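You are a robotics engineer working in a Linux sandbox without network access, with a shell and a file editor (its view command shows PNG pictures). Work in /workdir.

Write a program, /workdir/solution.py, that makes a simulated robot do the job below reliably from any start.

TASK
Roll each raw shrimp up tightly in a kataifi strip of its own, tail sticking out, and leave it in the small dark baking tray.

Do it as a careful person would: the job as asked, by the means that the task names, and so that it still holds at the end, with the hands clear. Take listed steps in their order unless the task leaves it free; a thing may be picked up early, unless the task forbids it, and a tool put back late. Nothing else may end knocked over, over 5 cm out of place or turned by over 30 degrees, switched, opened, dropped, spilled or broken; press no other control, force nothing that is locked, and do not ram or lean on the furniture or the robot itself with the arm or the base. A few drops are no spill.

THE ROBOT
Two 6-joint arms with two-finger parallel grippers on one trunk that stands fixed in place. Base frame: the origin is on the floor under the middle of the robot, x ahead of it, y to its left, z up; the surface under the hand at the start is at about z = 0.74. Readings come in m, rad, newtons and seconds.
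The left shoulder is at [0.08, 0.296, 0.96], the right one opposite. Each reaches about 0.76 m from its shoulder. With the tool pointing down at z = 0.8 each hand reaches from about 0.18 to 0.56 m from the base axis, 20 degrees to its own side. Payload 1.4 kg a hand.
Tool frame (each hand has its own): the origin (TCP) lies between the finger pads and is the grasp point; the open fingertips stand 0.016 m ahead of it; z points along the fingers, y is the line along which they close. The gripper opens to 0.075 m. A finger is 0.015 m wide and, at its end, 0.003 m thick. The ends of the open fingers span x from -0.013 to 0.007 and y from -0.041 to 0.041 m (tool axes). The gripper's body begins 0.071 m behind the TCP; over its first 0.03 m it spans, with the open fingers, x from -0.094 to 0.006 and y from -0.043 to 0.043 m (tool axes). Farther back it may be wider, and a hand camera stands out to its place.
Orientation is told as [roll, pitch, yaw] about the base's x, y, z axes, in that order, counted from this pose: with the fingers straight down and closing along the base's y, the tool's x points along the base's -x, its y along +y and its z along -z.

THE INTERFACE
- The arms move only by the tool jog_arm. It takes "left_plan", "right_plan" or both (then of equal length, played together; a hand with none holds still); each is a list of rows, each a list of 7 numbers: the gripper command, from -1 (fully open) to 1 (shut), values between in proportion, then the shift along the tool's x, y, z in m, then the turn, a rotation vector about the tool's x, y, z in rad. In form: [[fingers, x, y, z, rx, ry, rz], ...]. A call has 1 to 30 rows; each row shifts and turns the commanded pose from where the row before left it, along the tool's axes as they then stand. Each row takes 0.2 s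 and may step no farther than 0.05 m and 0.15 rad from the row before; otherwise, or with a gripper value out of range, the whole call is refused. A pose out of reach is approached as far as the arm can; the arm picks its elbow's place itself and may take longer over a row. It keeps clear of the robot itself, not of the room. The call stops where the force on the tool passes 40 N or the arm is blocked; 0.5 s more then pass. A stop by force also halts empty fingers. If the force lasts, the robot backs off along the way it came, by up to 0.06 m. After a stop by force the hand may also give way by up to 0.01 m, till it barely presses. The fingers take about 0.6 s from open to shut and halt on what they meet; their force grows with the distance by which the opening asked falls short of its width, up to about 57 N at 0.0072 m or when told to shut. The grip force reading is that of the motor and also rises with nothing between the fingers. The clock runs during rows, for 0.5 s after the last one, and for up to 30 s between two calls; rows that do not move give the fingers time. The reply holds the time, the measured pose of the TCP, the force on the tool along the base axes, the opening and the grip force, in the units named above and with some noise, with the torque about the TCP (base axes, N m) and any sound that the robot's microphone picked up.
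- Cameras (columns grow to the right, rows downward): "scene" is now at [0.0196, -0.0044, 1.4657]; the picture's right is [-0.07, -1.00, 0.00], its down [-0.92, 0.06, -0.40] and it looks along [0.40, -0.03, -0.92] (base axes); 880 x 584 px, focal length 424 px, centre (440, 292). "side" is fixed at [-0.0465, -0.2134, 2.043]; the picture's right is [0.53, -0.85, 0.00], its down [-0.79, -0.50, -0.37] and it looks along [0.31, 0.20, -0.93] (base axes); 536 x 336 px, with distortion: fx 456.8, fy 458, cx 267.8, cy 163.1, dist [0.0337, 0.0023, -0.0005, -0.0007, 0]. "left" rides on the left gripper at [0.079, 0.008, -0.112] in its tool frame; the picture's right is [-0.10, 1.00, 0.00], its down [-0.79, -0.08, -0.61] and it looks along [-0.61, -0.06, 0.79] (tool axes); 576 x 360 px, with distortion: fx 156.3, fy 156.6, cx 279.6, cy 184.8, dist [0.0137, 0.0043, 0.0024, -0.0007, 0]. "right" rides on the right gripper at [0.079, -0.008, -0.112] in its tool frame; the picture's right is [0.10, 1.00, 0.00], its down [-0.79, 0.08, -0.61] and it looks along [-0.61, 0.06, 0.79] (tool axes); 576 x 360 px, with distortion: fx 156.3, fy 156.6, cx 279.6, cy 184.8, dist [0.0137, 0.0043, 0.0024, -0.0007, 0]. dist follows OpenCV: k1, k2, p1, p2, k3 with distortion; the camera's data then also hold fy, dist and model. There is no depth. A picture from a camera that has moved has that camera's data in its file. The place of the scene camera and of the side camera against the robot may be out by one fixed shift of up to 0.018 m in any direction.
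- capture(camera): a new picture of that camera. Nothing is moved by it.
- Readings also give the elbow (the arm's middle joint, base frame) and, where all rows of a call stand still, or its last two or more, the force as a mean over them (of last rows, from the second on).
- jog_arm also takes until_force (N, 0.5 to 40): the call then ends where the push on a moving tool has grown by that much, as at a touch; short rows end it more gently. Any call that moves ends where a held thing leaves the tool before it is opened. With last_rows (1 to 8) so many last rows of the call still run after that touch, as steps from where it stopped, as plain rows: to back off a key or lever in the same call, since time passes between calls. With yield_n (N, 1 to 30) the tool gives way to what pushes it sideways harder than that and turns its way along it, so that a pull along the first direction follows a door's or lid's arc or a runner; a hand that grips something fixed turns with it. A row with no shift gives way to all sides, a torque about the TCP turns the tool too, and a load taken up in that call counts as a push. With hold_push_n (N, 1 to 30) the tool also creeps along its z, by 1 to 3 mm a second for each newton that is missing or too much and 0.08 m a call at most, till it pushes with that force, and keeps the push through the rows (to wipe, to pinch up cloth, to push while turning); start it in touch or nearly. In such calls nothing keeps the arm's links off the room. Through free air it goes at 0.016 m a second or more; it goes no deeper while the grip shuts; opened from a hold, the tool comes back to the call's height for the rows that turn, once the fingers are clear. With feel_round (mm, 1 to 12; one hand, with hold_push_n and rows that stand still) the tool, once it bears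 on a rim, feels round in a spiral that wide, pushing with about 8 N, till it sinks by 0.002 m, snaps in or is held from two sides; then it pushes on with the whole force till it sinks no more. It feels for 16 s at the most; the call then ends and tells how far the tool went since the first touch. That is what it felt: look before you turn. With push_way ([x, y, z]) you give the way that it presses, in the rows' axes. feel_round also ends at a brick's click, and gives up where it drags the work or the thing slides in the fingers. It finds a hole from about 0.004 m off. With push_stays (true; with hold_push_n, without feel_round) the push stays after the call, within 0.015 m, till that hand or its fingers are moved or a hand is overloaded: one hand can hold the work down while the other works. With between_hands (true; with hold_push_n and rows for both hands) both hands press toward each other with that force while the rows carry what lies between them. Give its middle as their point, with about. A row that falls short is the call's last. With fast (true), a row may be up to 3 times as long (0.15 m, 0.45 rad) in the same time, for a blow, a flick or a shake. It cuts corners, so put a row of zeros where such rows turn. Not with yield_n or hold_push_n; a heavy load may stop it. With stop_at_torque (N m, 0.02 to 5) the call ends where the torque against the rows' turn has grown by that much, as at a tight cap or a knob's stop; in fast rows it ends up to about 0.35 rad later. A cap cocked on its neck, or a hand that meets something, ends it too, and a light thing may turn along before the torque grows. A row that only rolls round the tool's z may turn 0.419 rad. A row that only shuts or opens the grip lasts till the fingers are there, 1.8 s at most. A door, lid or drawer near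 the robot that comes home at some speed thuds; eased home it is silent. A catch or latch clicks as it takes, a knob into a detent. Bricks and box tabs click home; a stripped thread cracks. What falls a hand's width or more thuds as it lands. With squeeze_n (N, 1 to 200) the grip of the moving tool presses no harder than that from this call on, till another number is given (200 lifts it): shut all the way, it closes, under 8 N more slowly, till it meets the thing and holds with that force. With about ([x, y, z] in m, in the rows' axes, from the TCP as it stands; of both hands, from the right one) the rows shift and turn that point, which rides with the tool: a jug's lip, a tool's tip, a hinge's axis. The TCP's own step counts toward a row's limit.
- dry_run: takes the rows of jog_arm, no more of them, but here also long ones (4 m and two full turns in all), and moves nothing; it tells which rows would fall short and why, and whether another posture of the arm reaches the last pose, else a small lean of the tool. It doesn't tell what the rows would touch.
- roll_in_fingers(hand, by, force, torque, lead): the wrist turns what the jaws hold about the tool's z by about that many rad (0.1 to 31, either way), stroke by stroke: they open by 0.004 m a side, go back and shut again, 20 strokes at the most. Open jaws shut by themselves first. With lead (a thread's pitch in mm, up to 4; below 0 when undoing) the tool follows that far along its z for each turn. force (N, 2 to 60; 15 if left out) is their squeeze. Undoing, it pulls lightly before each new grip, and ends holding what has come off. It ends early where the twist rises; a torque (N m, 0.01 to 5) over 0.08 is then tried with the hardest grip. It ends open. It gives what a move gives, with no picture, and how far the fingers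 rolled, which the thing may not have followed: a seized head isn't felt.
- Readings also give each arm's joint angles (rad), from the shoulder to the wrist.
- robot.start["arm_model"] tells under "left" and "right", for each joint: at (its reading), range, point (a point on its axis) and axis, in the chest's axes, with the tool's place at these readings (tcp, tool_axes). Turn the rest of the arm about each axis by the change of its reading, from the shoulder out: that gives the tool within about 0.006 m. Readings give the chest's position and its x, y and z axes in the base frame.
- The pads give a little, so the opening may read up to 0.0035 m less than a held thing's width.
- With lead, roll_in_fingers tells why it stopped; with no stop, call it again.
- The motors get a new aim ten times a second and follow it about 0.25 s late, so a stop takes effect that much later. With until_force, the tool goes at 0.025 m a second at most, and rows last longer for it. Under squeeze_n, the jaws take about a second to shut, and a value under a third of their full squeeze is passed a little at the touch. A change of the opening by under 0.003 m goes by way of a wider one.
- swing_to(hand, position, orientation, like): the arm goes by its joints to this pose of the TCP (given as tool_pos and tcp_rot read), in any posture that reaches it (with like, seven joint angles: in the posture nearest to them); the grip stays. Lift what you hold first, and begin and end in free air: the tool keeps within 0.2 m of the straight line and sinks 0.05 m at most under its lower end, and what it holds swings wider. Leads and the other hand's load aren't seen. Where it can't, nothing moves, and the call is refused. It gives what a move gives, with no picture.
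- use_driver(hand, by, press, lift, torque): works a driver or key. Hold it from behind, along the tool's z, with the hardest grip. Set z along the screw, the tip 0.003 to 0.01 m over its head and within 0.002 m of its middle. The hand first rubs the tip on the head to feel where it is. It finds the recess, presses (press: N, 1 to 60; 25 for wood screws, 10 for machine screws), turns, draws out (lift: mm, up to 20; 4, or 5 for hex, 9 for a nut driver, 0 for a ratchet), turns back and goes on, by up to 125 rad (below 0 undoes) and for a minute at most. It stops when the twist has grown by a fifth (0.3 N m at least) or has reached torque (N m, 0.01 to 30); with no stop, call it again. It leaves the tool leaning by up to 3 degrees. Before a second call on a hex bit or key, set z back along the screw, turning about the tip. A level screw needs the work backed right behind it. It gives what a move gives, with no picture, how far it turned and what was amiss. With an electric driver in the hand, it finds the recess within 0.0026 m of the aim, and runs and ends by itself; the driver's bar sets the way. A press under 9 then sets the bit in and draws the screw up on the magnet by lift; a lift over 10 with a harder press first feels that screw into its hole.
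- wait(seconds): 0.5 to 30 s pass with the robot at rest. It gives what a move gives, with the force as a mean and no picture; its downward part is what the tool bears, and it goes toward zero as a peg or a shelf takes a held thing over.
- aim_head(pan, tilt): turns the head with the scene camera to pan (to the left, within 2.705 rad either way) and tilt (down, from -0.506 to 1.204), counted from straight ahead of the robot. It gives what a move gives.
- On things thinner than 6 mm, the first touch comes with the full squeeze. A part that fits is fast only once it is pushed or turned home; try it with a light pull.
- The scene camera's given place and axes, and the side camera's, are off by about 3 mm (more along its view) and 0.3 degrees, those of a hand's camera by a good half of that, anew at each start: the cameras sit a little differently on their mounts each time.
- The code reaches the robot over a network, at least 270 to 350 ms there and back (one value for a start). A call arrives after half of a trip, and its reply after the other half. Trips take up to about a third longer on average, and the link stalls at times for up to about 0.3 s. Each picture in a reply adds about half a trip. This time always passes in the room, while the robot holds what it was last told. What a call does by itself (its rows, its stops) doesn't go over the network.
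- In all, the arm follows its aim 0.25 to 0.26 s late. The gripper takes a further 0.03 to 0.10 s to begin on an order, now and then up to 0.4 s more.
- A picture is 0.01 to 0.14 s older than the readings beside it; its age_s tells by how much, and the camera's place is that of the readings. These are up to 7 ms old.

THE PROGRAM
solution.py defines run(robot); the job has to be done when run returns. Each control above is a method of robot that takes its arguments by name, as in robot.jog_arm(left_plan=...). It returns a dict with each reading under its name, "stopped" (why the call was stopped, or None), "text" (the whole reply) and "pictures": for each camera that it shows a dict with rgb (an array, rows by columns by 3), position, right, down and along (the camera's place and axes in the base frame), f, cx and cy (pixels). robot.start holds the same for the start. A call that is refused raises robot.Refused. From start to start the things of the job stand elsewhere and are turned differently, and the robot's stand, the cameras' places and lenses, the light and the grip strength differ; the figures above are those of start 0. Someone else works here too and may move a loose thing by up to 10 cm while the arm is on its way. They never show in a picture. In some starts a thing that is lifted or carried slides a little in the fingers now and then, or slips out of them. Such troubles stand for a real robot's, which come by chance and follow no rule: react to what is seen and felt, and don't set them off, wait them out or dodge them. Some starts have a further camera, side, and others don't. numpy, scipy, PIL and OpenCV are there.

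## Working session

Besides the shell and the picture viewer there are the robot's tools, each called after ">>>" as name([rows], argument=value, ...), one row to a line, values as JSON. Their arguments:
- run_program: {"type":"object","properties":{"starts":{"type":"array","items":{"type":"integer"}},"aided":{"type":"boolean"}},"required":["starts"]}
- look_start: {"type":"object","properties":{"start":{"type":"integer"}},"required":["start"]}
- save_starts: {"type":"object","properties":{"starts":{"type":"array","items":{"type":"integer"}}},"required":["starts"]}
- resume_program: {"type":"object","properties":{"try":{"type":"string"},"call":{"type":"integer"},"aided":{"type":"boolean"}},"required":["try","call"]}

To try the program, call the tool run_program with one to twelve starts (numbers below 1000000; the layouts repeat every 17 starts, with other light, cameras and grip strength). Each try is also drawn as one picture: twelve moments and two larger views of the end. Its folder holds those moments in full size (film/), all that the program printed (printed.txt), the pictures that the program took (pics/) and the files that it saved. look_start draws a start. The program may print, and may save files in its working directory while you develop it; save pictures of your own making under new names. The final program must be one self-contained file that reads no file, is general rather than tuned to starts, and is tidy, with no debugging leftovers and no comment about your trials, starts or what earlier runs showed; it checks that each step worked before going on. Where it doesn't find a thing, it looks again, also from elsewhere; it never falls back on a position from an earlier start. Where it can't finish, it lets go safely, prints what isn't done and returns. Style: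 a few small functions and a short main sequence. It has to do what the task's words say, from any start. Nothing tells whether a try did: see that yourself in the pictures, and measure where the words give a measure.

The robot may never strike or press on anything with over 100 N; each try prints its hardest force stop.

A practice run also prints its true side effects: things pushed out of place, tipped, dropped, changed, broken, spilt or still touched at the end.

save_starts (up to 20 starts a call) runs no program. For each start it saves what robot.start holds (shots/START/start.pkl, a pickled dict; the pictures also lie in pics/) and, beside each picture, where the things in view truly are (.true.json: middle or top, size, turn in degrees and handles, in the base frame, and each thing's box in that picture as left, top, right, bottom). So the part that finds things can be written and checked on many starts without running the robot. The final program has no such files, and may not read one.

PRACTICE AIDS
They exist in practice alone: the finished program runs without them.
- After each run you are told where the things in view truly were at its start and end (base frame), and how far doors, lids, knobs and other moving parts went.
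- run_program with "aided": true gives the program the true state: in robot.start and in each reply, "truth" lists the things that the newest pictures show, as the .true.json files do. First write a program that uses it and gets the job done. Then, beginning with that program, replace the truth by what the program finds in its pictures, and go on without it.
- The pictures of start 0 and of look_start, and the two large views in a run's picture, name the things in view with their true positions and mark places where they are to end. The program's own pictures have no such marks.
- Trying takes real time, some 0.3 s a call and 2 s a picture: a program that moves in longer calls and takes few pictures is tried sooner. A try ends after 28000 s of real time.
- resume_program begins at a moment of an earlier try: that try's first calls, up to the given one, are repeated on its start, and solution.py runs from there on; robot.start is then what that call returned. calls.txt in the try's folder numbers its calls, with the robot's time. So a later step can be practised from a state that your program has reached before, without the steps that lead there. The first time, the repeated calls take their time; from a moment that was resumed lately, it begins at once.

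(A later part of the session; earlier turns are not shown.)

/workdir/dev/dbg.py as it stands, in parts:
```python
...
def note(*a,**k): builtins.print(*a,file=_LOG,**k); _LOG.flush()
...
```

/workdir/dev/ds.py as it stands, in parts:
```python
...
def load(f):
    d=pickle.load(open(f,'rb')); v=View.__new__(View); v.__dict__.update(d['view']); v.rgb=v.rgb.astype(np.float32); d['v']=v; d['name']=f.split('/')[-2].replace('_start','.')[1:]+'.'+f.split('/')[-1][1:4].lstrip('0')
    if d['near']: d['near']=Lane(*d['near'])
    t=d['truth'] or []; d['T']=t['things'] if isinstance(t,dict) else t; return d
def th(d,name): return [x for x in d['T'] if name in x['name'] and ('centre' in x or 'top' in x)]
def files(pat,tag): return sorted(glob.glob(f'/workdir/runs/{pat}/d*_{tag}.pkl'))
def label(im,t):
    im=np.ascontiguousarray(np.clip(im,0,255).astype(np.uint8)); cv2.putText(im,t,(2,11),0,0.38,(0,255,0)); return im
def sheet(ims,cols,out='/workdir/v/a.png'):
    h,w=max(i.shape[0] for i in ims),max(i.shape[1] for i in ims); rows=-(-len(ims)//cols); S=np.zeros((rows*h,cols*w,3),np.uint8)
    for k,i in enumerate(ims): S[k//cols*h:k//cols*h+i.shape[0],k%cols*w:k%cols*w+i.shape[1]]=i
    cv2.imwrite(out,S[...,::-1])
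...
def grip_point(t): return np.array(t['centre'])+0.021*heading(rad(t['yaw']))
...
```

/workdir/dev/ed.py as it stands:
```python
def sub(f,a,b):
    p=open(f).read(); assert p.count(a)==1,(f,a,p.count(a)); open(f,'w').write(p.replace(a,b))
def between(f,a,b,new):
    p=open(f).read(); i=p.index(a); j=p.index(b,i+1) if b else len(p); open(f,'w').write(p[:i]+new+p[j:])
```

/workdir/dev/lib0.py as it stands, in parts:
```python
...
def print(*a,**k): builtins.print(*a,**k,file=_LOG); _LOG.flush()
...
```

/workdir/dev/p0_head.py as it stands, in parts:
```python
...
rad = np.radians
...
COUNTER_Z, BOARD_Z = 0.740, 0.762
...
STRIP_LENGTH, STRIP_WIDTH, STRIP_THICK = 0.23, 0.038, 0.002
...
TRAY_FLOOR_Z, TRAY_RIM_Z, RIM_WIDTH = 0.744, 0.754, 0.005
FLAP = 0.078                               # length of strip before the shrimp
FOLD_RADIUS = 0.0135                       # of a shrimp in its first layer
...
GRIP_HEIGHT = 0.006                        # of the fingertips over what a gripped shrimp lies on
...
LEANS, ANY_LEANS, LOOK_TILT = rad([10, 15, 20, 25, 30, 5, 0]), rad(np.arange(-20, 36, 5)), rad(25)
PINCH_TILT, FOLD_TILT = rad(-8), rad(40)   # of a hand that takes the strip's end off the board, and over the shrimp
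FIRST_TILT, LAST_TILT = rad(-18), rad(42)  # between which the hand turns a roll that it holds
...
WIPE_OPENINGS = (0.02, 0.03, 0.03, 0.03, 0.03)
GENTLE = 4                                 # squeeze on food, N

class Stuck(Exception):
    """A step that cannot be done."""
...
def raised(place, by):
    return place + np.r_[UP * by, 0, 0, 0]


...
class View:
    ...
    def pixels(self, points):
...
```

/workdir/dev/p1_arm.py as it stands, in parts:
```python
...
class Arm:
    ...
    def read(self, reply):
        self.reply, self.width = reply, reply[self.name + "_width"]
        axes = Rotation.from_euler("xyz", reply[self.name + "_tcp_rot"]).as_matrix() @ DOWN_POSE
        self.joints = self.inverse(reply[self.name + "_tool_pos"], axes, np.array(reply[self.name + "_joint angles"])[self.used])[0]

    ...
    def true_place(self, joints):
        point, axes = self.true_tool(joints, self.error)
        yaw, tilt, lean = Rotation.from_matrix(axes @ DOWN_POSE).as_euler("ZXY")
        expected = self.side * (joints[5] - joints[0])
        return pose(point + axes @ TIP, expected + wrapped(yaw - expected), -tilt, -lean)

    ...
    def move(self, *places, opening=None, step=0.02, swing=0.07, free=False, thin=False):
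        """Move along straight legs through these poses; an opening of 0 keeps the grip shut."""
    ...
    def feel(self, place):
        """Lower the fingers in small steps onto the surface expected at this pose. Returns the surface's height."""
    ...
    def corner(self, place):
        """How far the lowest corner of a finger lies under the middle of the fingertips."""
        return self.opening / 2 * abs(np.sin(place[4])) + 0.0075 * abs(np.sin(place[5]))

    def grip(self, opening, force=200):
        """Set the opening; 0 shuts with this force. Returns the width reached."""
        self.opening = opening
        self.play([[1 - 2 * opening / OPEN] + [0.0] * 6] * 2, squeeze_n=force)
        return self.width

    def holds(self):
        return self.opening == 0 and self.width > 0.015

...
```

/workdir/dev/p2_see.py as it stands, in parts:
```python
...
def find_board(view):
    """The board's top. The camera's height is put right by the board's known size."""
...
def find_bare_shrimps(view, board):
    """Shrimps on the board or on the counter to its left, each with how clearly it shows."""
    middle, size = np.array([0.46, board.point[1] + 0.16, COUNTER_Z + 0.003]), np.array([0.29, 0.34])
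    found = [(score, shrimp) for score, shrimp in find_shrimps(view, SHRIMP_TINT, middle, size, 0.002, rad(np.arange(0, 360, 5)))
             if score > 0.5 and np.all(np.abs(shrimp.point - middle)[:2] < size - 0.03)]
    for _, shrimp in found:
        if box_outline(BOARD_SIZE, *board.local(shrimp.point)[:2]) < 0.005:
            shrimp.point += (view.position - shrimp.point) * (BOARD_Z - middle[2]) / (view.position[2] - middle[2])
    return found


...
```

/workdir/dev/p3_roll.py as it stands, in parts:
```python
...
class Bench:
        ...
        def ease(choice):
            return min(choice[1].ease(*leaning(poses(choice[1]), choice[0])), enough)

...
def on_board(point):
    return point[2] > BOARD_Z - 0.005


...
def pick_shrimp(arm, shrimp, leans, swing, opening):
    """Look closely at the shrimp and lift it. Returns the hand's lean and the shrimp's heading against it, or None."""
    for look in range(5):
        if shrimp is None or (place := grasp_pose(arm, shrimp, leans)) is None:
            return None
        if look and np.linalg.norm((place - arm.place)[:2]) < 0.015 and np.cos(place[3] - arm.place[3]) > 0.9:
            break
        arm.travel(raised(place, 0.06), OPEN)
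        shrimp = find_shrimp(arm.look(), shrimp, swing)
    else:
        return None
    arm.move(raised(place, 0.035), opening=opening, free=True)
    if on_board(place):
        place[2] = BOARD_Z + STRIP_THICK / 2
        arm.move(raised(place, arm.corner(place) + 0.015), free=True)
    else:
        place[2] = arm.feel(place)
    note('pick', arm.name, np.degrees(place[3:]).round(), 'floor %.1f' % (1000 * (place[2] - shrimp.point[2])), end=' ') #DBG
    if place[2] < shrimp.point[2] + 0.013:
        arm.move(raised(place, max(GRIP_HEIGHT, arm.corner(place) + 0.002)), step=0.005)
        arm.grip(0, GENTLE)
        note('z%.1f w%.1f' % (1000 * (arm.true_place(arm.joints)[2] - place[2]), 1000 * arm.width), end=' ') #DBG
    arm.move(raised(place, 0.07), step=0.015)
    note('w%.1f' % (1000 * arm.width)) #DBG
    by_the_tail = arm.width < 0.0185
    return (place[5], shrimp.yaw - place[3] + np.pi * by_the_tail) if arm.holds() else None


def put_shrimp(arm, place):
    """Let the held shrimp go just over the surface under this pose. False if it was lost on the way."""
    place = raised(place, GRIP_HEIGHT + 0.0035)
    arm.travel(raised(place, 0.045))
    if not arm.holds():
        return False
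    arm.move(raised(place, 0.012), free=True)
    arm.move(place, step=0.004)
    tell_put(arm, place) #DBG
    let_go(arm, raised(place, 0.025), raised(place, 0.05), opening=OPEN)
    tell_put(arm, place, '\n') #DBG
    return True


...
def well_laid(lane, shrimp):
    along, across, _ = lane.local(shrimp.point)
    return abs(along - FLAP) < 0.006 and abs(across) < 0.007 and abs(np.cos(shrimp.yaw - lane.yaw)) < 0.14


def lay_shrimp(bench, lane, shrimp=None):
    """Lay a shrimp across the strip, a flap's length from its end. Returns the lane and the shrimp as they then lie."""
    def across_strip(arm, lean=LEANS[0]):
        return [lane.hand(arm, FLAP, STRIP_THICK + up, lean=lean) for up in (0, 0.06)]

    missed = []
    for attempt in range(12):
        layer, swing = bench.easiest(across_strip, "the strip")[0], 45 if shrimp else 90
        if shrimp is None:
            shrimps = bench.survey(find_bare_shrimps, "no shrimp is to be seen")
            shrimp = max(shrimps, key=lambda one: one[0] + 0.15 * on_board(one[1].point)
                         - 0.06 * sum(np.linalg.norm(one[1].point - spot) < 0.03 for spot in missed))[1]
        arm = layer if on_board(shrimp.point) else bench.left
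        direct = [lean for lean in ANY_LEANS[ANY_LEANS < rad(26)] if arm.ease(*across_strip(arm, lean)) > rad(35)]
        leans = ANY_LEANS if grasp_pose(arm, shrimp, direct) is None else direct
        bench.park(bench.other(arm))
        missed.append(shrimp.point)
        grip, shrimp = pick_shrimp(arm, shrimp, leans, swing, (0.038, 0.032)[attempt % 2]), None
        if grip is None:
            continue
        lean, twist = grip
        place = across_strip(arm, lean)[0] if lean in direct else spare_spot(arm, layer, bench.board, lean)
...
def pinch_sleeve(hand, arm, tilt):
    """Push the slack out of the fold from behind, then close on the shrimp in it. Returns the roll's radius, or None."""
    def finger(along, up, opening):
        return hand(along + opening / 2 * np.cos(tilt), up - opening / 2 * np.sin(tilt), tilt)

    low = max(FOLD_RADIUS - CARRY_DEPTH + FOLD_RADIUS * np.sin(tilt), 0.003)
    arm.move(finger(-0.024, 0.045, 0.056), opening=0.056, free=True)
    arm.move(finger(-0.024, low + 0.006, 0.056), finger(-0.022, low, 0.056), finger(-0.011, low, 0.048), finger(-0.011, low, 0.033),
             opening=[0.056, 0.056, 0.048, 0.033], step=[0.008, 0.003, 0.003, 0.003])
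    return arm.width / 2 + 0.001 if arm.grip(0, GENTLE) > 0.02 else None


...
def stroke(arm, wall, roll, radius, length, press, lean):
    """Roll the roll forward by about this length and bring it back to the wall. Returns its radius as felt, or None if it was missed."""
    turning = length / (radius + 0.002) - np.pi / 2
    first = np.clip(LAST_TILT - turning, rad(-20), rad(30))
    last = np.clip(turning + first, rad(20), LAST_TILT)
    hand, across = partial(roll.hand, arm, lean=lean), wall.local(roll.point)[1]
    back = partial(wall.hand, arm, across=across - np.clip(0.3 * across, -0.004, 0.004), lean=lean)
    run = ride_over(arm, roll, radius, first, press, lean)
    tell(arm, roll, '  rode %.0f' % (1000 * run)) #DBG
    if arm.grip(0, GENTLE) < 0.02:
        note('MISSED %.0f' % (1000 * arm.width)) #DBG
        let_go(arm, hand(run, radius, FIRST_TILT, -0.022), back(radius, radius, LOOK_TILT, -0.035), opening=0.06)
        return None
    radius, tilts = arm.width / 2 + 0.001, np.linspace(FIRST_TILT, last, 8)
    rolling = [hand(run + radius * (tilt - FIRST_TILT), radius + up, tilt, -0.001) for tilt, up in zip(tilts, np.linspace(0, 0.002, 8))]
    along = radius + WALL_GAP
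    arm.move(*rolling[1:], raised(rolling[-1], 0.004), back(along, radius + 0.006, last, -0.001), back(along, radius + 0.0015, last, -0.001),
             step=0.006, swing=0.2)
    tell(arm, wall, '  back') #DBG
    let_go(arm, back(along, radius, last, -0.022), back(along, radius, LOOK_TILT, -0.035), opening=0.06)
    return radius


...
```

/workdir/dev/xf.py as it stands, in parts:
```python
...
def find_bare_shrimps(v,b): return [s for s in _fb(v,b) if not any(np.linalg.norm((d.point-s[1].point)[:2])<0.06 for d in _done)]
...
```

```bash
cd /workdir; cat runs/058_start156/printed.txt | cut -c1-220 | head -120; ls runs/058_start156 runs/058_start156/pics | head -150
```

```text
runs/058_start156:
calls.log
calls.txt
d001_scene.pkl
d002_scene.pkl
d003_scene.pkl
d004_scene.pkl
d005_shrimp.pkl
d006_shrimp.pkl
d007_end.pkl
d008_end.pkl
d009_shrimp.pkl
d011_roll.pkl
d012_scene.pkl
d013_wall.pkl
d014_wall.pkl
d015_roll.pkl
d016_wall.pkl
d017_roll.pkl
d018_wall.pkl
d019_roll.pkl
d020_wall.pkl
d021_roll.pkl
d022_wall.pkl
d023_roll.pkl
d025_scene.pkl
d026_scene.pkl
d027_shrimp.pkl
d028_scene.pkl
d029_shrimp.pkl
d030_scene.pkl
d031_shrimp.pkl
d032_scene.pkl
d033_shrimp.pkl
d034_scene.pkl
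d035_shrimp.pkl
d036_scene.pkl
d037_shrimp.pkl
d038_shrimp.pkl
d039_scene.pkl
d040_shrimp.pkl
d041_shrimp.pkl
d042_scene.pkl
d043_shrimp.pkl
d044_scene.pkl
d045_shrimp.pkl
d046_shrimp.pkl
d047_scene.pkl
d048_shrimp.pkl
d049_scene.pkl
d050_shrimp.pkl
d051_shrimp.pkl
d052_scene.pkl
d053_shrimp.pkl
d054_shrimp.pkl
d055_end.pkl
d056_end.pkl
d057_shrimp.pkl
d059_roll.pkl
d060_scene.pkl
d061_wall.pkl
d062_wall.pkl
d063_roll.pkl
d064_roll.pkl
d065_wall.pkl
d066_roll.pkl
d067_wall.pkl
d068_roll.pkl
d069_wall.pkl
d070_roll.pkl
d071_wall.pkl
d072_roll.pkl
d073_wall.pkl
d074_roll.pkl
d075_wall.pkl
d076_roll.pkl
d077_wall.pkl
d078_roll.pkl
d080_wall.pkl
d081_roll.pkl
d082_scene.pkl
film
film.png
log.txt
pics
printed.txt
snap010.png
snap024.png
snap058.png
snap079.png
solution.py

runs/058_start156/pics:
000_left.json
000_left.png
000_right.json
000_right.png
000_scene.json
000_scene.png
000_side.json
000_side.png
005_scene.json
005_scene.png
008_left.json
008_left.png
009_left.json
009_left.png
011_left.json
011_left.png
012_left.json
012_left.png
015_left.json
015_left.png
016_left.json
016_left.png
018_left.json
018_left.png
019_left.json
019_left.png
033_right.json
033_right.png
034_right.json
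034_right.png
037_right.json
037_right.png
038_right.json
038_right.png
041_right.json
041_right.png
042_right.json
042_right.png
044_right.json
044_right.png
045_right.json
045_right.png
059_scene.json
059_scene.png
061_scene.json
061_scene.png
063_scene.json
063_scene.png
065_left.json
065_left.png
066_left.json
066_left.png
087_left.json
087_left.png
088_left.json
088_left.png
092_right.json
```

```bash
cd /workdir; cut -c1-230 runs/058_start156/log.txt | head -120
```

```text
cal left 552 [-0.2  0.2  0.4  4.7  1.5 -3. ] [ 5.9 -1.3  0.6] high 0.5 [0.2  0.29 4.37]
cal right 527 [-0.4  0.1  0.2 -1.3  0.7  0.5] [ 6.8 -2.9 -0.1] high 2.3 [0.22 0.3  4.38]
{'PINCH_TILT': -0.1047, 'FLAP': 0.076}
lane [[9.0, -3.0, 1.0], [239.0, -3.0, -1.0]] t80
pick left [-40.   0. -10.] floor 0.7 z6.9 w20.2 w21.0
z-0.8 F0 s-9,5,14.0 n230 | z47.8 F-2 s-9,2,13.0 n230
laid [78.  0.] w75 tip78,60 s88,-4,13 y0 a81 r78 o-0 L153,-0,-1
again [1. 0.] 3.0
pinch floor -1.5
held right -6 0 over0 W4.2 w4 tip17,1 s87,-4,13 y0 a82 r68 o2 L153,-0,-1
wrapped 40 W3.9 S0 w4 tip90,40 s87,-4,12 y0 a199 r34 o4 L153,-0,-1
folded w75 tip78,60 s87,-4,13 y0 a267 r20 o2 L153,-0,-1
tray floor -2.8
carry right [-15.   0.   0.  42.  10.] floor -0.4
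pinched w26 tip4,8 s9,-10,12 y-1 a277 r17 o5 L156,-0,-1
over w27 tip15,25 s23,-1,26 y-4 a321 r15 o2 L139,5,17
down w26 tip-4,17 s5,-2,19 y-3 a309 r14 o3 L145,5,4
left w60 tip23,43 s5,-1,19 y0 a307 r14 o2 L144,4,4
lean 0
c w-1 s2,-13 l149 r13.5 T g14 z16 a307 L144,1 i-2 o-4 y1
  rode 22 w31 tip24,13 s26,16,18 y3 a22 r12 o-1 L124,3,4
  back w24 tip18,15 s28,8,17 y7 a74 r14 o-1 L112,-4,4
c w+0 s10,6 l119 r13.6 T g23 z14 a72 L112,1 i-1 o16 y7
  rode 22 w31 tip28,16 s37,6,16 y11 a175 r16 o2 L90,-7,4
  back w27 tip19,19 s25,5,16 y8 a246 r15 o4 L71,-5,4
c w-1 s12,-4 l72 r14.8 T g20 z14 a243 L71,1 i-2 o17 y10
  rode 24 w33 tip30,18 s35,10,23 y12 a354 r15 o4 L45,-8,4
  back w28 tip19,18 s26,3,22 y0 a64 r16 o0 L17,-9,4
c w-1 s14,-13 l20 r16.0 T g23 z17 a68 L18,1 i0 o11 y1
t314
{'PINCH_TILT': -0.1047, 'FLAP': 0.084}
lane [[7.0, -3.0, 1.0], [238.0, -2.0, -1.0]] t322
pick left [-85.   0.  10.] floor -0.5 z6.7 w23.5 w0.6
pick left [-88.   0.  10.] floor -0.5 z7.8 w23.8 w6.4
pick left [-88.   0.  10.] floor -0.4 z7.5 w23.5 w1.4
pick left [93.  0. 10.] floor 0.0 z7.3 w23.5 w0.0
pick left [-88.   0.  10.] floor -0.4 z7.7 w23.8 w0.0
STOP left stopped in row 15 (left hand): the arm was blocked (arm near the robot's body); the comman []
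STOP left  ["w 4 (row 4: the arm would meet the robot's body; short by 0.018 m and 0.087 rad)"]
STOP left  ["w 15 (row 15: the arm would meet the robot's body; short by 0.006 m and 0.017 rad)"]
STOP left  ["w 3 (row 3: the arm would meet the robot's body; short by 0.012 m and 0.07 rad)"]
pick left [-88.   0.  10.] floor -0.4 z7.3 w23.8 w0.0
STOP left stopped in row 15 (left hand): the arm was blocked (arm near the robot's body); the comman []
STOP left  ["w 4 (row 4: the arm would meet the robot's body; short by 0.019 m and 0.07 rad)"]
pick left [-88.   0.  10.] floor -0.3 z8.6 w23.5 w0.0
STOP left stopped in row 15 (left hand): the arm was blocked (arm near the robot's body); the comman []
STOP left  ["w 4 (row 4: the arm would meet the robot's body; short by 0.018 m and 0.07 rad)"]
pick left [93.  0. 10.] floor 0.0 z9.1 w23.0 w20.4
z-0.4 F2 s-8,9,12.0 n231 | z49.6 F-1 s-5,7,12.0 n231
laid [83. -1.] w75 tip88,61 s93,-7,12 y-1 a83 r85 o2 L147,3,-1
again [-4. -2.] -3.0
pinch floor -2.0
held left -6 0 over0 W3.9 w4 tip20,1 s93,-2,12 y-1 a87 r68 o2 L147,3,-1
wrapped 40 W3.6 S0 w4 tip101,46 s93,-3,12 y-1 a207 r42 o-1 L147,4,-1
folded w74 tip81,61 s93,-2,12 y-1 a281 r23 o2 L147,3,-1
tray floor -3.0
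carry left [-15. -15. -20. -10.  10.] floor -1.1
pinched w25 tip4,8 s10,-2,13 y0 a279 r20 o2 L148,3,0
over w26 tip12,26 s6,-11,30 y6 a298 r21 o3 L146,-2,-2
down w26 tip2,11 s-4,-10,16 y6 a293 r20 o3 L153,-5,0
left w60 tip-5,48 s-4,-9,13 y4 a283 r20 o2 L153,-6,0
carry right [-15.   0.   0.  42.  10.] floor 2.7
pinched w26 tip4,10 s1,-7,9 y1 a288 r16 o3 L144,-4,-2
over w25 tip12,26 s11,-7,28 y-3 a332 r16 o3 L133,-4,14
down w25 tip-6,17 s-7,-8,20 y-3 a323 r14 o3 L140,-1,4
left w60 tip22,40 s-10,-8,20 y-1 a317 r14 o4 L142,-1,4
lean 0
c w-2 s4,5 l149 r13.5 T g13 z17 a317 L142,1 i4 o4 y2
  rode 22 w31 tip20,18 s38,-19,17 y-6 a294 r17 o-0 L136,-22,4
MISSED 0
c w+37 s17,-2 l143 r13.5 T g23 z13 a286 L139,1 i0 o-6 y4
  rode 22 w30 tip21,14 s13,-13,15 y-3 a288 r15 o0 L120,-13,6
  back w27 tip17,17 s17,-16,20 y-3 a342 r12 o1 L131,-8,4
c w-1 s11,-2 l145 r14.5 T g18 z13 a295 L140,1 i3 o7 y5
  rode 23 w33 tip26,15 s21,-16,19 y-4 a45 r14 o2 L114,-3,4
  back w27 tip18,15 s18,-21,18 y-2 a107 r13 o2 L100,1,4
c w-0 s13,-6 l110 r14.6 T g22 z14 a86 L105,1 i2 o4 y0
  rode 23 w33 tip25,14 s16,-17,16 y-10 a161 r16 o2 L87,5,4
  back w27 tip19,16 s17,-24,22 y-9 a228 r14 o2 L71,-1,4
c w-0 s20,-11 l73 r15.0 T g21 z13 a199 L75,1 i1 o5 y4
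  rode 24 w34 tip25,15 s14,-15,18 y-9 a270 r14 o-0 L58,-2,4
  back w29 tip18,17 s17,-25,24 y-6 a339 r14 o2 L38,-2,4
c w+0 s9,-12 l53 r15.6 T g17 z15 a292 L47,1 i4 o4 y6
  rode 24 w35 tip25,16 s16,-15,24 y-10 a8 r15 o3 L26,-2,4
  back w32 tip21,16 s23,-25,28 y1 a63 r15 o3 L-1,-3,4
c w+0 s23,-12 l15 r16.9 T g30 z18 a80 L1,1 i4 o1 y1
t978
check
lean 0
c w-26 s13,-9 l20 r16.5 T g23 z17 a68 L16,1 i-0 o12 y-1
```

```bash
cd /workdir; awk '$1>320 && $1<480' runs/058_start156/calls.log | cut -c1-200 | grep -v "n2 \[.*F.*xx" | head -90; cat dev/ds.py
```

```text
321.1 r n16 [ 308.5 -310.9  979.8] [ 0.  0. -0.] q [-1.  4. 97. 80. 89. -2.] F [-2. -0. -1.] w70.0 
329.8 l n15 [381.8 333.9 802.4] [-85.  -0.  10.] q [ -6.  16. 123.  36.  79. -88.] F [-1.  0.  2.] w74.8 [ -8.   1. -47.] 
332.4 l n4 [378.6 331.8 778. ] [-85.  -0.  10.] q [ -6.  19. 126.  30.  78. -88.] F [1. 0. 2.] w38.1 [ -5.   3. -23.] 
334.1 l n4 [378.3 331.2 754. ] [-85.  -0.  10.] q [ -6.  23. 128.  24.  78. -88.] F [-0. -1.  1.] w38.1 [-5.  4.  1.] 
335.5 l n3 [379.  330.8 752. ] [-85.  -0.  10.] q [ -6.  23. 128.  24.  78. -88.] F [-0.  0.  1.] w38.1 [-5.  4.  3.] 
336.9 l n3 [378.8 330.7 749.7] [-85.  -0.  10.] q [ -6.  24. 128.  23.  78. -88.] F [-1. -0.  2.] w38.1 [-5.  4.  5.] 
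338.3 l n3 [379.5 330.2 748. ] [-85.  -0.  10.] q [ -6.  24. 128.  23.  78. -88.] F [ 0. -0.  2.] w38.1 [-6.  5.  7.] 
339.7 l n3 [378.3 330.5 745.1] [-85.  -0.  10.] q [ -6.  24. 128.  22.  78. -88.] F [-0. -0.  2.] w38.1 [-4.  4. 10.] 
341.2 l n3 [378.1 330.4 744.4] [-85.  -0.  10.] q [ -6.  25. 128.  22.  78. -88.] F [-1.  1.  8.] w38.1 [-4.  4. 11.] 
342.6 l n3 [377.8 330.6 743.8] [-85.   0.  10.] q [ -6.  25. 128.  22.  78. -88.] F [-4. -0. 13.] w38.1 [-4.  4. 11.] 
344.2 l n4 [378.9 330.5 748.6] [-85.  -0.  10.] q [ -6.  24. 128.  23.  78. -88.] F [ 1.  1. -2.] w38.1 [-5.  4.  6.] 
350.2 l n2 [379.7 331.2 749.3] [-86.  -0.  10.] q [ -6.  24. 128.  23.  78. -89.] F [ 2.  1. -1.] w23.5 [-5.  4.  7.] 
352.4 l n7 [378.9 330.5 813.7] [-85.  -0.  10.] q [ -6.  14. 123.  38.  78. -88.] F [ 2.  1. -2.] w0.6 [ -5.   4. -58.] 
356.3 l n15 [309.6 370.  981.5] [-0. -0.  0.] q [-16.   0.  99.  75.  89. -14.] F [2. 0. 0.] w0.6 
362.4 l n15 [384.1 335.9 803.6] [-85.  -0.  10.] q [ -6.  16. 122.  36.  79. -89.] F [0. 1. 1.] w75.0 [-10.  -1. -48.] 
365.1 l n4 [379.2 330.8 777.1] [-88.   0.  10.] q [ -6.  19. 126.  30.  78. -91.] F [1. 1. 0.] w59.9 [ -5.   4. -21.] 
366.8 l n4 [378.2 330.9 751.8] [-88.   0.  10.] q [ -6.  23. 128.  25.  78. -91.] F [-0.  0.  2.] w33.0 [-4.  4.  4.] 
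368.2 l n3 [380. 330. 751.] [-88.  -0.  10.] q [ -5.  24. 127.  24.  78. -91.] F [-1.  0.  2.] w31.6 [-6.  5.  5.] 
369.6 l n3 [380.  330.8 748.8] [-88.  -0.  10.] q [ -6.  24. 128.  24.  78. -91.] F [-1. -1.  2.] w31.6 [-6.  4.  7.] 
371.1 l n3 [380.5 331.1 747.8] [-88.  -0.  10.] q [ -6.  24. 127.  24.  78. -91.] F [1. 0. 3.] w31.6 [-6.  4.  8.] 
372.5 l n3 [380.6 331.3 745.1] [-88.  -0.  10.] q [ -6.  25. 127.  23.  78. -91.] F [ 0. -1.  1.] w31.6 [-6.  4. 11.] 
373.9 l n3 [380.5 330.9 744.3] [-88.  -0.  10.] q [ -6.  25. 127.  23.  78. -91.] F [-0. -0.  6.] w31.6 [-6.  4. 12.] 
375.3 l n3 [380.1 331.3 743.8] [-88.  -0.  10.] q [ -6.  25. 128.  23.  79. -91.] F [-1. -1. 12.] w31.6 [-6.  4. 11.] 
376.9 l n4 [380.5 331.  750.1] [-88.  -0.  10.] q [ -6.  24. 127.  24.  78. -91.] F [ 2. -1. -3.] w31.6 [-6.  4.  6.] 
382.9 l n2 [379.7 330.7 750.3] [-88.   0.  10.] q [ -6.  24. 127.  25.  78. -91.] F [-1. -1. -2.] w23.8 [-5.  4.  6.] 
385.1 l n7 [381.  330.  813.8] [-88.  -0.  10.] q [ -6.  14. 122.  39.  78. -91.] F [-1. -0. -1.] w6.4 [ -7.   5. -59.] 
389.3 l n16 [309.9 370.3 982.4] [-0. -0. -0.] q [-16.   1.  98.  76.  89. -13.] F [2. 1. 1.] w0.0 
395.4 l n15 [384.3 337.1 803.2] [-85.  -0.  10.] q [ -7.  16. 122.  36.  78. -89.] F [-0.  0.  2.] w75.0 [-10.  -2. -48.] 
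398.2 l n4 [378.9 331.1 777.3] [-88.  -0.  10.] q [ -6.  19. 126.  30.  78. -91.] F [0. 1. 1.] w57.1 [ -5.   4. -22.] 
399.8 l n4 [378.6 330.3 752.7] [-88.   0.  10.] q [ -6.  23. 127.  25.  78. -91.] F [-2.  0.  1.] w38.9 [-4.  5.  2.] 
401.8 l n3 [379.5 330.6 751. ] [-88.  -0.  10.] q [ -6.  24. 127.  24.  78. -91.] F [-0. -0.  2.] w42.0 [-5.  4.  4.] 
403.7 l n3 [380.7 331.1 749. ] [-88.  -0.  10.] q [ -6.  24. 127.  24.  78. -91.] F [-1. -1.  2.] w38.9 [-7.  4.  6.] 
405.7 l n3 [379.2 330.7 746.5] [-88.  -0.  10.] q [ -6.  24. 128.  23.  78. -91.] F [0. 1. 0.] w39.2 [-5.  4.  9.] 
407.6 l n3 [379.3 331.4 744.9] [-88.  -0.  10.] q [ -6.  25. 128.  23.  78. -91.] F [ 2. -1.  6.] w38.9 [-4.  4. 11.] 
409.6 l n3 [379.3 331.5 744.4] [-88.   0.  10.] q [ -6.  25. 128.  23.  78. -91.] F [-1. -2.  6.] w38.1 [-4.  4. 11.] 
411.5 l n3 [379.4 330.6 743.9] [-88.   0.  10.] q [ -6.  25. 128.  23.  78. -91.] F [-0. -0. 10.] w37.8 [-4.  5. 11.] 
413.1 l n4 [380.  331.5 748.7] [-88.   0.  10.] q [ -6.  24. 127.  24.  78. -91.] F [ 0. -1. -2.] w37.8 [-5.  4.  6.] 
419.1 l n2 [379.4 330.6 750. ] [-88.   0.  10.] q [ -6.  24. 127.  25.  78. -91.] F [-3.  0. -1.] w23.5 [-4.  5.  6.] 
421.4 l n7 [381.9 330.5 813. ] [-88.  -0.  10.] q [ -6.  15. 122.  39.  78. -91.] F [ 2. -0. -2.] w1.4 [ -8.   4. -58.] 
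425.4 l n16 [310.  371.1 981.1] [-0.  0. -0.] q [-16.   1.  98.  75.  89. -14.] F [ 1.  1. -2.] w0.0 
432.4 l n19 [383.6 337.6 802.9] [90.  0. 10.] q [-10.  16. 123.  34.  98.  83.] F [-2.  0.  0.] w74.8 [-10.  -3. -48.] 
435.1 l n4 [377.9 334.9 779.2] [93.  0. 10.] q [-10.  19. 126.  29.  99.  86.] F [-1.  0.  2.] w58.0 [ -4.   0. -24.] 
436.8 l n4 [378.  333.2 754.2] [93.  0. 10.] q [ -9.  23. 128.  23.  99.  86.] F [1. 0. 0.] w33.0 [-5.  2.  1.] 
438.2 l n3 [378.5 333.4 751.8] [93.  0. 10.] q [ -9.  23. 128.  23.  99.  86.] F [0. 0. 2.] w32.2 [-5.  2.  3.] 
439.6 l n3 [378.7 334.1 749.6] [93.  0. 10.] q [ -9.  24. 128.  22.  99.  86.] F [-0.  0.  3.] w32.2 [-5.  1.  5.] 
441.1 l n3 [377.8 334.2 747.5] [93. -0. 10.] q [ -9.  24. 128.  22.  99.  86.] F [-0.  0.  2.] w32.2 [-4.  1.  8.] 
442.5 l n3 [378.2 334.2 746.1] [93.  0. 10.] q [ -9.  24. 128.  21.  99.  86.] F [-1.  0.  2.] w32.2 [-5.  1.  9.] 
443.9 l n3 [377.7 334.5 744.3] [93. -0. 10.] q [-10.  25. 128.  21.  99.  86.] F [-2. -1.  8.] w32.2 [-4.  0. 11.] 
445.5 l n4 [377.8 333.5 749.2] [93. -0. 10.] q [ -9.  24. 128.  22.  99.  86.] F [ 1.  0. -3.] w32.2 [-4.  1.  6.] 
451.5 l n2 [378.3 333.4 750.3] [93.  0. 10.] q [ -9.  24. 128.  22.  99.  87.] F [1. 1. 1.] w23.5 [-4.  2.  6.] 
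453.7 l n7 [377.8 333.5 813.4] [93. -0. 10.] q [ -9.  14. 123.  37.  99.  87.] F [-0.  0. -2.] w0.0 [ -4.   2. -58.] 
458.4 l n19 [310.6 369.6 980.2] [ 0.  0. -0.] q [-16.   1.  99.  75.  89. -13.] F [ 0.  0. -2.] w0.0 
464.5 l n15 [384.2 337.1 803.7] [-85.  -0.  10.] q [ -7.  16. 122.  36.  78. -89.] F [-1.  1.  2.] w75.0 [-10.  -1. -49.] 
467.6 l n4 [378.8 332.2 778.3] [-88.  -0.  10.] q [ -6.  19. 126.  30.  78. -91.] F [-3. -1.  1.] w54.0 [ -5.   4. -23.] 
469.9 l n4 [379.8 331.7 753.3] [-88.  -0.  10.] q [ -6.  23. 127.  25.  78. -92.] F [-2. -1.  1.] w41.4 [-6.  4.  2.] 
471.3 l n3 [377.7 330.3 751.2] [-88.  -0.  10.] q [ -6.  23. 128.  24.  78. -91.] F [ 0. -0.  1.] w37.8 [-4.  6.  4.] 
472.8 l n3 [377.6 330.2 749.5] [-89.  -0.  10.] q [ -6.  24. 128.  24.  78. -92.] F [-0. -0.  2.] w37.8 [-3.  6.  5.] 
474.2 l n3 [377.8 330.  747.7] [-89.  -0.  10.] q [ -6.  24. 128.  23.  78. -91.] F [-0.  1.  1.] w37.8 [-4.  6.  7.] 
475.6 l n3 [376.8 330.  745.5] [-89.  -0.  10.] q [ -6.  24. 128.  23.  78. -92.] F [1. 0. 1.] w37.8 [-3.  6. 10.] 
477.0 l n3 [376.8 330.2 744.6] [-89.   0.  10.] q [ -6.  24. 128.  23.  78. -91.] F [ 1. -0.  5.] w37.8 [-3.  6. 10.] 
478.4 l n3 [376.6 329.9 743.9] [-89.   0.  10.] q [ -6.  25. 128.  23.  78. -92.] F [ 1.  0. 11.] w37.8 [-2.  6. 11.] 
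import pickle,glob,sys,numpy as np,cv2
G={}
def code(*files):
    src=''.join(open('/workdir/dev/'+f).read() for f in files); src='\n'.join(l for l in src.split('\n') if '#DBG' not in l or '#DBG2' in l); exec(src,G); return G
G['V']=lambda n,d:d
code('p0_head.py','p1_arm.py','p2_see.py','p3_roll.py'); globals().update({k:v for k,v in G.items() if not k.startswith('__')})
np.set_printoptions(precision=1,suppress=True,linewidth=200)
def load(f):
    d=pickle.load(open(f,'rb')); v=View.__new__(View); v.__dict__.update(d['view']); v.rgb=v.rgb.astype(np.float32); d['v']=v; d['name']=f.split('/')[-2].replace('_start','.')[1:]+'.'+f.split('/')[-1][1:4].lstrip('0')
    if d['near']: d['near']=Lane(*d['near'])
    t=d['truth'] or []; d['T']=t['things'] if isinstance(t,dict) else t; return d
def th(d,name): return [x for x in d['T'] if name in x['name'] and ('centre' in x or 'top' in x)]
def files(pat,tag): return sorted(glob.glob(f'/workdir/runs/{pat}/d*_{tag}.pkl'))
def label(im,t):
    im=np.ascontiguousarray(np.clip(im,0,255).astype(np.uint8)); cv2.putText(im,t,(2,11),0,0.38,(0,255,0)); return im
def sheet(ims,cols,out='/workdir/v/a.png'):
    h,w=max(i.shape[0] for i in ims),max(i.shape[1] for i in ims); rows=-(-len(ims)//cols); S=np.zeros((rows*h,cols*w,3),np.uint8)
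    for k,i in enumerate(ims): S[k//cols*h:k//cols*h+i.shape[0],k%cols*w:k%cols*w+i.shape[1]]=i
    cv2.imwrite(out,S[...,::-1])
def lane_pic(d,along=(-0.04,0.07),across=(-0.05,0.05),up=0.013,cell=0.0006,gain=1.3):
    n=d['near']; return label(d['v'].colours(grid(Frame(n.at(up=up),n.yaw),along,across,cell)).transpose(1,0,2)[::-1]*gain,d['name'])
def grip_point(t): return np.array(t['centre'])+0.021*heading(rad(t['yaw']))
def ends(t): c=np.array(t['own_corners']); return np.array([c[:2].mean(0),c[2:].mean(0)])
def true_board(d):
    b=th(d,'board'); return Frame([*b[0]['centre'][:2],BOARD_Z],wrapped(rad(b[0]['yaw']+90),np.pi)) if b else None
_W={}
def white_for(f,arm):
    key=(f.rsplit('/',1)[0],arm)
    if key not in _W:
        ws=[]
        for g in sorted(glob.glob(key[0]+'/d*_*.pkl')):
            if 'scene' in g: continue
            d=load(g)
            if d['arm']==arm and (g.endswith('end.pkl') or g.endswith('roll.pkl')) and d['near'].point[2]>0.755:
                c=d['v'].colours(grid(d['near'],(0.09,0.14) if g.endswith('end.pkl') else (0.03,0.07),(-0.008,0.008),0.002)).reshape(-1,3); ws.append(np.median(tint_of(c),0)-STRIP_TINT)
            if len(ws)>=8: break
        _W[key]=np.median(sorted(ws,key=lambda w:abs(w[0]-0.21)+abs(w[1]-0.3)+0.2*abs(w[2]-4.45))[:2],0) if ws else np.array([0.21,0.29,4.5])
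    return _W[key]
def loadw(f):
    d=load(f)
    if not hasattr(d['v'],'white') or not np.any(d['v'].white): d['v'].white=white_for(f,d['arm'])
    return d
```

```bash
cd /workdir/dev; cat > /tmp/a.py <<'E'
exec(open('/workdir/dev/ds.py').read())
ims=[]
for f in ['058_start156/d027_shrimp.pkl','058_start156/d029_shrimp.pkl','058_start156/d033_shrimp.pkl','058_start156/d053_shrimp.pkl']:
    d=load('/workdir/runs/'+f); v=d['v']; c=v.pixels(d['near'].point).round().astype(int)
    im=v.rgb[max(0,c[1]-70):c[1]+70,c[0]-90:c[0]+90]; ims.append(label(cv2.resize(im,None,fx=3,fy=3,interpolation=cv2.INTER_CUBIC),d['name']))
    print([(t['name'],np.round(t.get('centre',t.get('top')),3).tolist(),t.get('size'),t.get('yaw')) for t in d['T'] if ('centre' in t or 'top' in t) and np.linalg.norm(np.array(t.get('centre',t.get('top')))-d['near'].point)<0.15])
sheet(ims,2)
E
python3 /tmp/a.py
```

```text
[('straightened raw shrimp', [0.376, 0.314, 0.755], [0.095, 0.023, 0.02], 96.0), ('blue shrimp dish', [0.304, 0.334, 0.746], [0.15, 0.17, 0.012], -88.0)]
[('straightened raw shrimp', [0.376, 0.314, 0.756], [0.095, 0.023, 0.02], 95.0), ('blue shrimp dish', [0.302, 0.333, 0.746], [0.15, 0.17, 0.012], -88.0)]
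[('straightened raw shrimp', [0.375, 0.314, 0.755], [0.095, 0.023, 0.02], 94.0), ('blue shrimp dish', [0.302, 0.334, 0.746], [0.15, 0.17, 0.012], -88.0)]
[('straightened raw shrimp', [0.375, 0.315, 0.755], [0.095, 0.023, 0.02], 95.0), ('blue shrimp dish', [0.302, 0.334, 0.746], [0.15, 0.17, 0.012], -89.0)]
```

View /workdir/v/a.png

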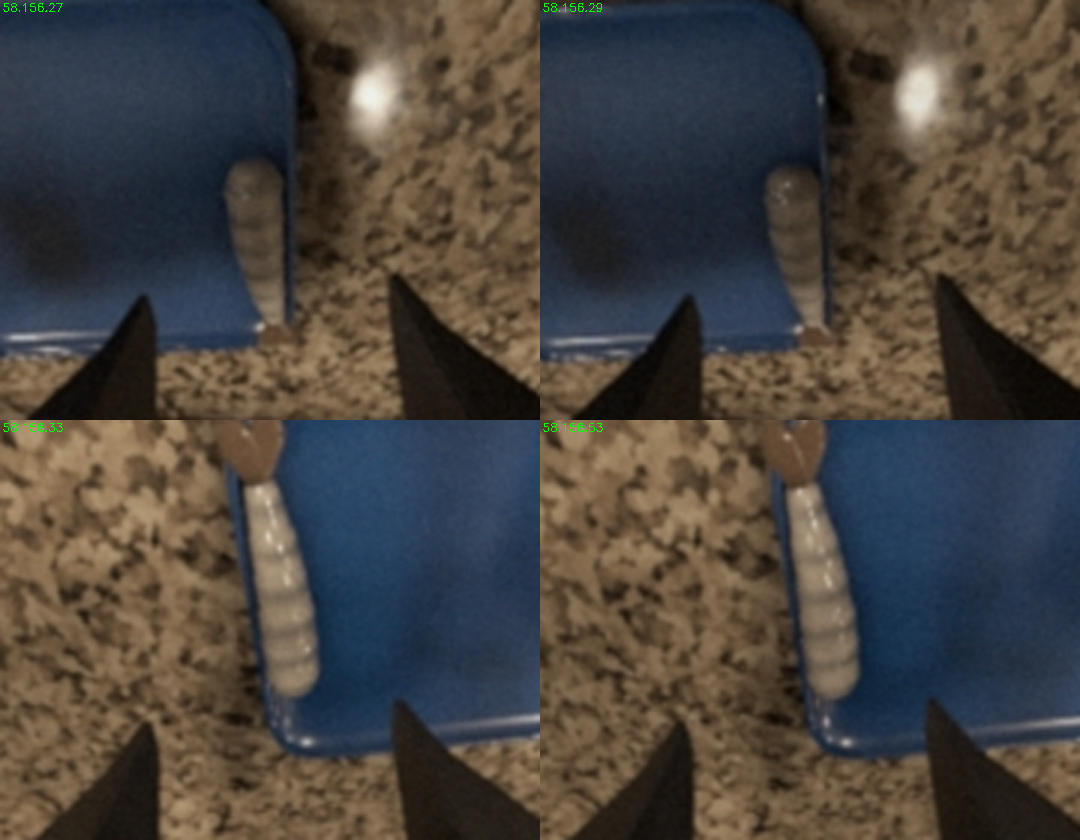

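```bash
cd /workdir/dev; cat > /tmp/a.py <<'E'
exec(open('/workdir/dev/ds.py').read())
import random
fs=files('05[48]_*','scene'); print(len(fs))
bad=[];good=[]
ims=[]
for f in fs[::3]+['/workdir/runs/058_start156/d036_scene.pkl']:
    d=load(f); v=d['v']; b=find_board(v)
    if b is None: print('noboard',f); continue
    T=[grip_point(t) for t in th(d,'raw')]
    for sc,s in find_bare_shrimps(v,b):
        e=min([np.linalg.norm((s.point-t)[:2]) for t in T] or [1])
        if e>0.04:
            bad.append((d['name'],round(float(sc),2),(s.point*1000).round().tolist()))
            c=v.pixels(s.point).round().astype(int); im=v.rgb[max(0,c[1]-40):c[1]+40,c[0]-50:c[0]+50]
            if im.size: ims.append(label(cv2.resize(im,None,fx=2,fy=2),d['name']+' %.2f'%sc))
        else: good.append(sc)
print(np.percentile(good,[0,5,25,50,100]).round(2)*100); print(*bad,sep='\n')
if ims: sheet(ims[:30],6)
E
time python3 /tmp/a.py 2>&1 | tail -40
```

```text
295
[56. 67. 70. 72. 83.]
('54.101.1', 0.52, [514.0, 425.0, 743.0])
('54.103.5', 0.52, [298.0, -44.0, 743.0])
('54.104.2', 0.51, [310.0, -3.0, 743.0])
('54.104.7', 0.53, [310.0, -3.0, 743.0])
('54.104.7', 0.51, [308.0, -85.0, 743.0])
('54.104.35', 0.53, [310.0, -3.0, 743.0])
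('54.104.35', 0.5, [308.0, -85.0, 743.0])
('54.104.46', 0.5, [310.0, -3.0, 743.0])
('58.156.26', 0.54, [216.0, 8.0, 743.0])
('58.156.32', 0.54, [216.0, 8.0, 743.0])
('58.156.39', 0.53, [216.0, 6.0, 743.0])
('58.156.47', 0.52, [216.0, 8.0, 743.0])
('58.156.60', 0.53, [216.0, 8.0, 743.0])
('58.167.45', 0.53, [216.0, -16.0, 743.0])
('58.156.36', 0.52, [216.0, 8.0, 743.0])
real	1m1.234s
user	0m58.020s
sys	0m2.267s
```

View /workdir/v/a.png

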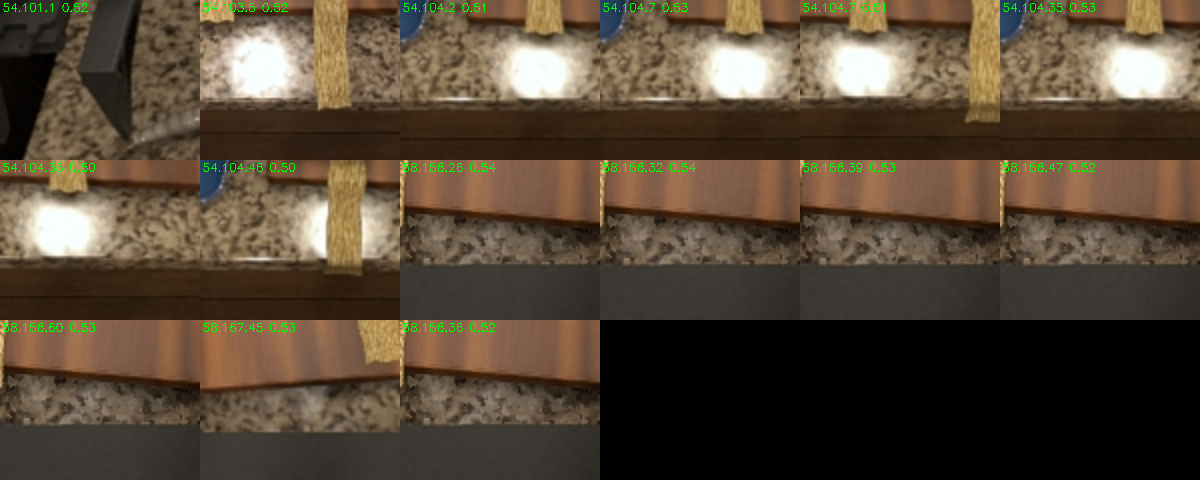

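```bash
cd /workdir/dev; mkdir -p old12; cp p?_*.py old12/; cat > /tmp/e.py <<'E'
exec(open('/workdir/dev/ed.py').read())
sub('p0_head.py',"FLAP = 0.078 ","FLAP = 0.075 ")
sub('p0_head.py',"PINCH_TILT, FOLD_TILT = rad(-8), rad(40) ","PINCH_TILT, FOLD_TILT = rad(-6), rad(40) ")
sub('p0_head.py',"GENTLE = 4 ","BARE_WIDTH, WRAPPED_WIDTH = 0.0222, 0.02   # a grip on a bare shrimp is narrower than the one, on a roll wider than the other\nGENTLE = 4 ")
sub('p2_see.py',"if score > 0.5 and np.all(np.abs(shrimp.point - middle)[:2] < size - 0.03)]",
 "if score > 0.55 and np.all(np.abs(shrimp.point - middle)[:2] < size - 0.03) and np.hypot(*shrimp.point[:2]) > 0.25]")
between('p3_roll.py',"    arm.move(raised(place, 0.035), opening=opening, free=True)\n    if on_board(place):","    arm.move(raised(place, 0.07), step=0.015)",
'''    arm.move(raised(place, 0.035), opening=opening, free=True)
    if on_board(place):
        landing = place[2] = BOARD_Z + STRIP_THICK / 2
        arm.move(raised(place, arm.corner(place) + 0.015), free=True)
    else:
        landing = arm.feel(place)
        place[2] = min(landing, place[2] + 0.002)
    note('pick', arm.name, np.degrees(place[3:]).round(), 'floor %.1f' % (1000 * (landing - shrimp.point[2])), end=' ') #DBG
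    if landing < place[2] + 0.011:
        lowest = max(GRIP_HEIGHT, landing - place[2] + arm.corner(place) + 0.001)
        for height in lowest + np.arange(0, 0.007, 0.002):     # a finger that has caught the dish's rim too is drawn up past it
            arm.move(raised(place, height), step=0.005)
            arm.grip(0, GENTLE)
            note('z%.1f w%.1f' % (1000 * (arm.true_place(arm.joints)[2] - place[2]), 1000 * arm.width), end=' ') #DBG
            if arm.width < BARE_WIDTH:
                break
        else:
            arm.grip(opening)
''')
sub('p3_roll.py',"direct = [lean for lean in ANY_LEANS[ANY_LEANS < rad(26)] if arm.ease(*across_strip(arm, lean)) > rad(35)]",
 "direct = [lean for lean in ANY_LEANS[ANY_LEANS < rad(26)] if on_board(shrimp.point) and arm.ease(*across_strip(arm, lean)) > rad(35)]")
sub('p3_roll.py','''    """Lay a shrimp across the strip, a flap's length from its end. Returns the lane and the shrimp as they then lie."""''',
'''    """Lay a shrimp across the strip, a flap's length from its end. Returns the lane and the shrimp as they then lie.

    A shrimp from the dish is first put on the bare board, where it can be gripped truly."""''')
sub('p3_roll.py',"for attempt in range(12):","for attempt in range(14):")
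sub('p3_roll.py',"return abs(along - FLAP) < 0.006","return abs(along - FLAP) < 0.0055")
sub('p3_roll.py',"if arm.grip(0, GENTLE) > 0.02 else None","if arm.grip(0, GENTLE) > WRAPPED_WIDTH else None")
sub('p3_roll.py',"    if arm.grip(0, GENTLE) < 0.02:\n","    if arm.grip(0, GENTLE) < WRAPPED_WIDTH:\n")
sub('p3_roll.py','''    if not arm.holds():
        raise Stuck("the folded shrimp slipped''','''    if arm.width < WRAPPED_WIDTH:
        raise Stuck("the folded shrimp slipped''')
E
python3 /tmp/e.py; cat xf.py; grep -n "pinched\|STOP\|over\|down\|left w" ../runs/058_start161/log.txt | cut -c1-200 | tail -14; ls ../runs/058_start161/film
```

```text
_i=(start_no() or 0); _done=[]
_fs,_fb=find_strips,find_bare_shrimps
def find_strips(v,b): return [s for s in _fs(v,b) if not any(abs(d.local(s.point)[1])<0.05 for d in _done)]
def find_bare_shrimps(v,b): return [s for s in _fb(v,b) if not any(np.linalg.norm((d.point-s[1].point)[:2])<0.06 for d in _done)]
def roll_up(bench,second):
    v=VARS[(_i+second*(1+_i//4%3))%len(VARS)]; globals().update(v); note({k:round(float(x),4) for k,x in v.items()})
    lane=ready_strip(bench); set_way(bench,lane)
    for _ in range(4):
        lane,shrimp=lay_shrimp(bench,lane)
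        if roll:=fold_flap(bench,lane,shrimp): break
    _done.append(roll)
    arm=bench.right if bench.right.place[2]<bench.left.place[2] else bench.left
    lean=arm.least_lean(roll.hand(arm,0,0.06),leans=rad([45,40,35,30,25,20,10]))
    if lean:
        arm.move(raised(arm.place,0.02)); arm.travel(roll.hand(arm,0,0.06,lean=lean),OPEN); pic(arm,'%d'%second,roll.at(0,0,0.015))
17:pinched w25 tip5,8 s9,0,13 y2 a297 r19 o2 L139,-11,-14
18:over w25 tip13,25 s12,0,29 y-4 a1 r14 o0 L131,1,9
19:down w25 tip-5,17 s-6,-3,21 y-4 a358 r14 o1 L133,2,9
20:left w60 tip25,39 s-8,-2,20 y0 a342 r13 o1 L135,2,9
53:held right -11 5 over0 W5.1 w5 tip17,6 s70,8,13 y1 a89 r50 o2 L138,2,-16
58:pinched w25 tip5,8 s11,9,14 y1 a284 r27 o9 L114,0,-16
59:over w25 tip14,25 s21,-7,29 y7 a296 r25 o12 L121,-10,2
60:down w25 tip4,10 s10,-9,15 y7 a290 r27 o11 L127,-6,2
61:left w60 tip-5,48 s7,-10,12 y4 a280 r29 o12 L130,-5,2
63:pinched w27 tip4,9 s9,-9,11 y0 a281 r24 o13 L125,-5,1
64:STOP right stopped in row 6 (right hand): the held thing left the tool; the commanded pose is now the []
65:over w16 tip148,156 s134,-91,19 y8 a308 r15 o-8 L-5,27,3
66:down w0 tip0,18 s134,-91,19 y8 a308 r15 o-8 L-5,27,3
67:left w60 tip28,42 s134,-91,19 y8 a308 r15 o-8 L-5,27,3
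00_0s.png
01_33s.png
02_79s.png
03_108s.png
04_152s.png
05_239s.png
06_342s.png
07_456s.png
08_532s.png
09_608s.png
10_714s.png
11_755s.png
```

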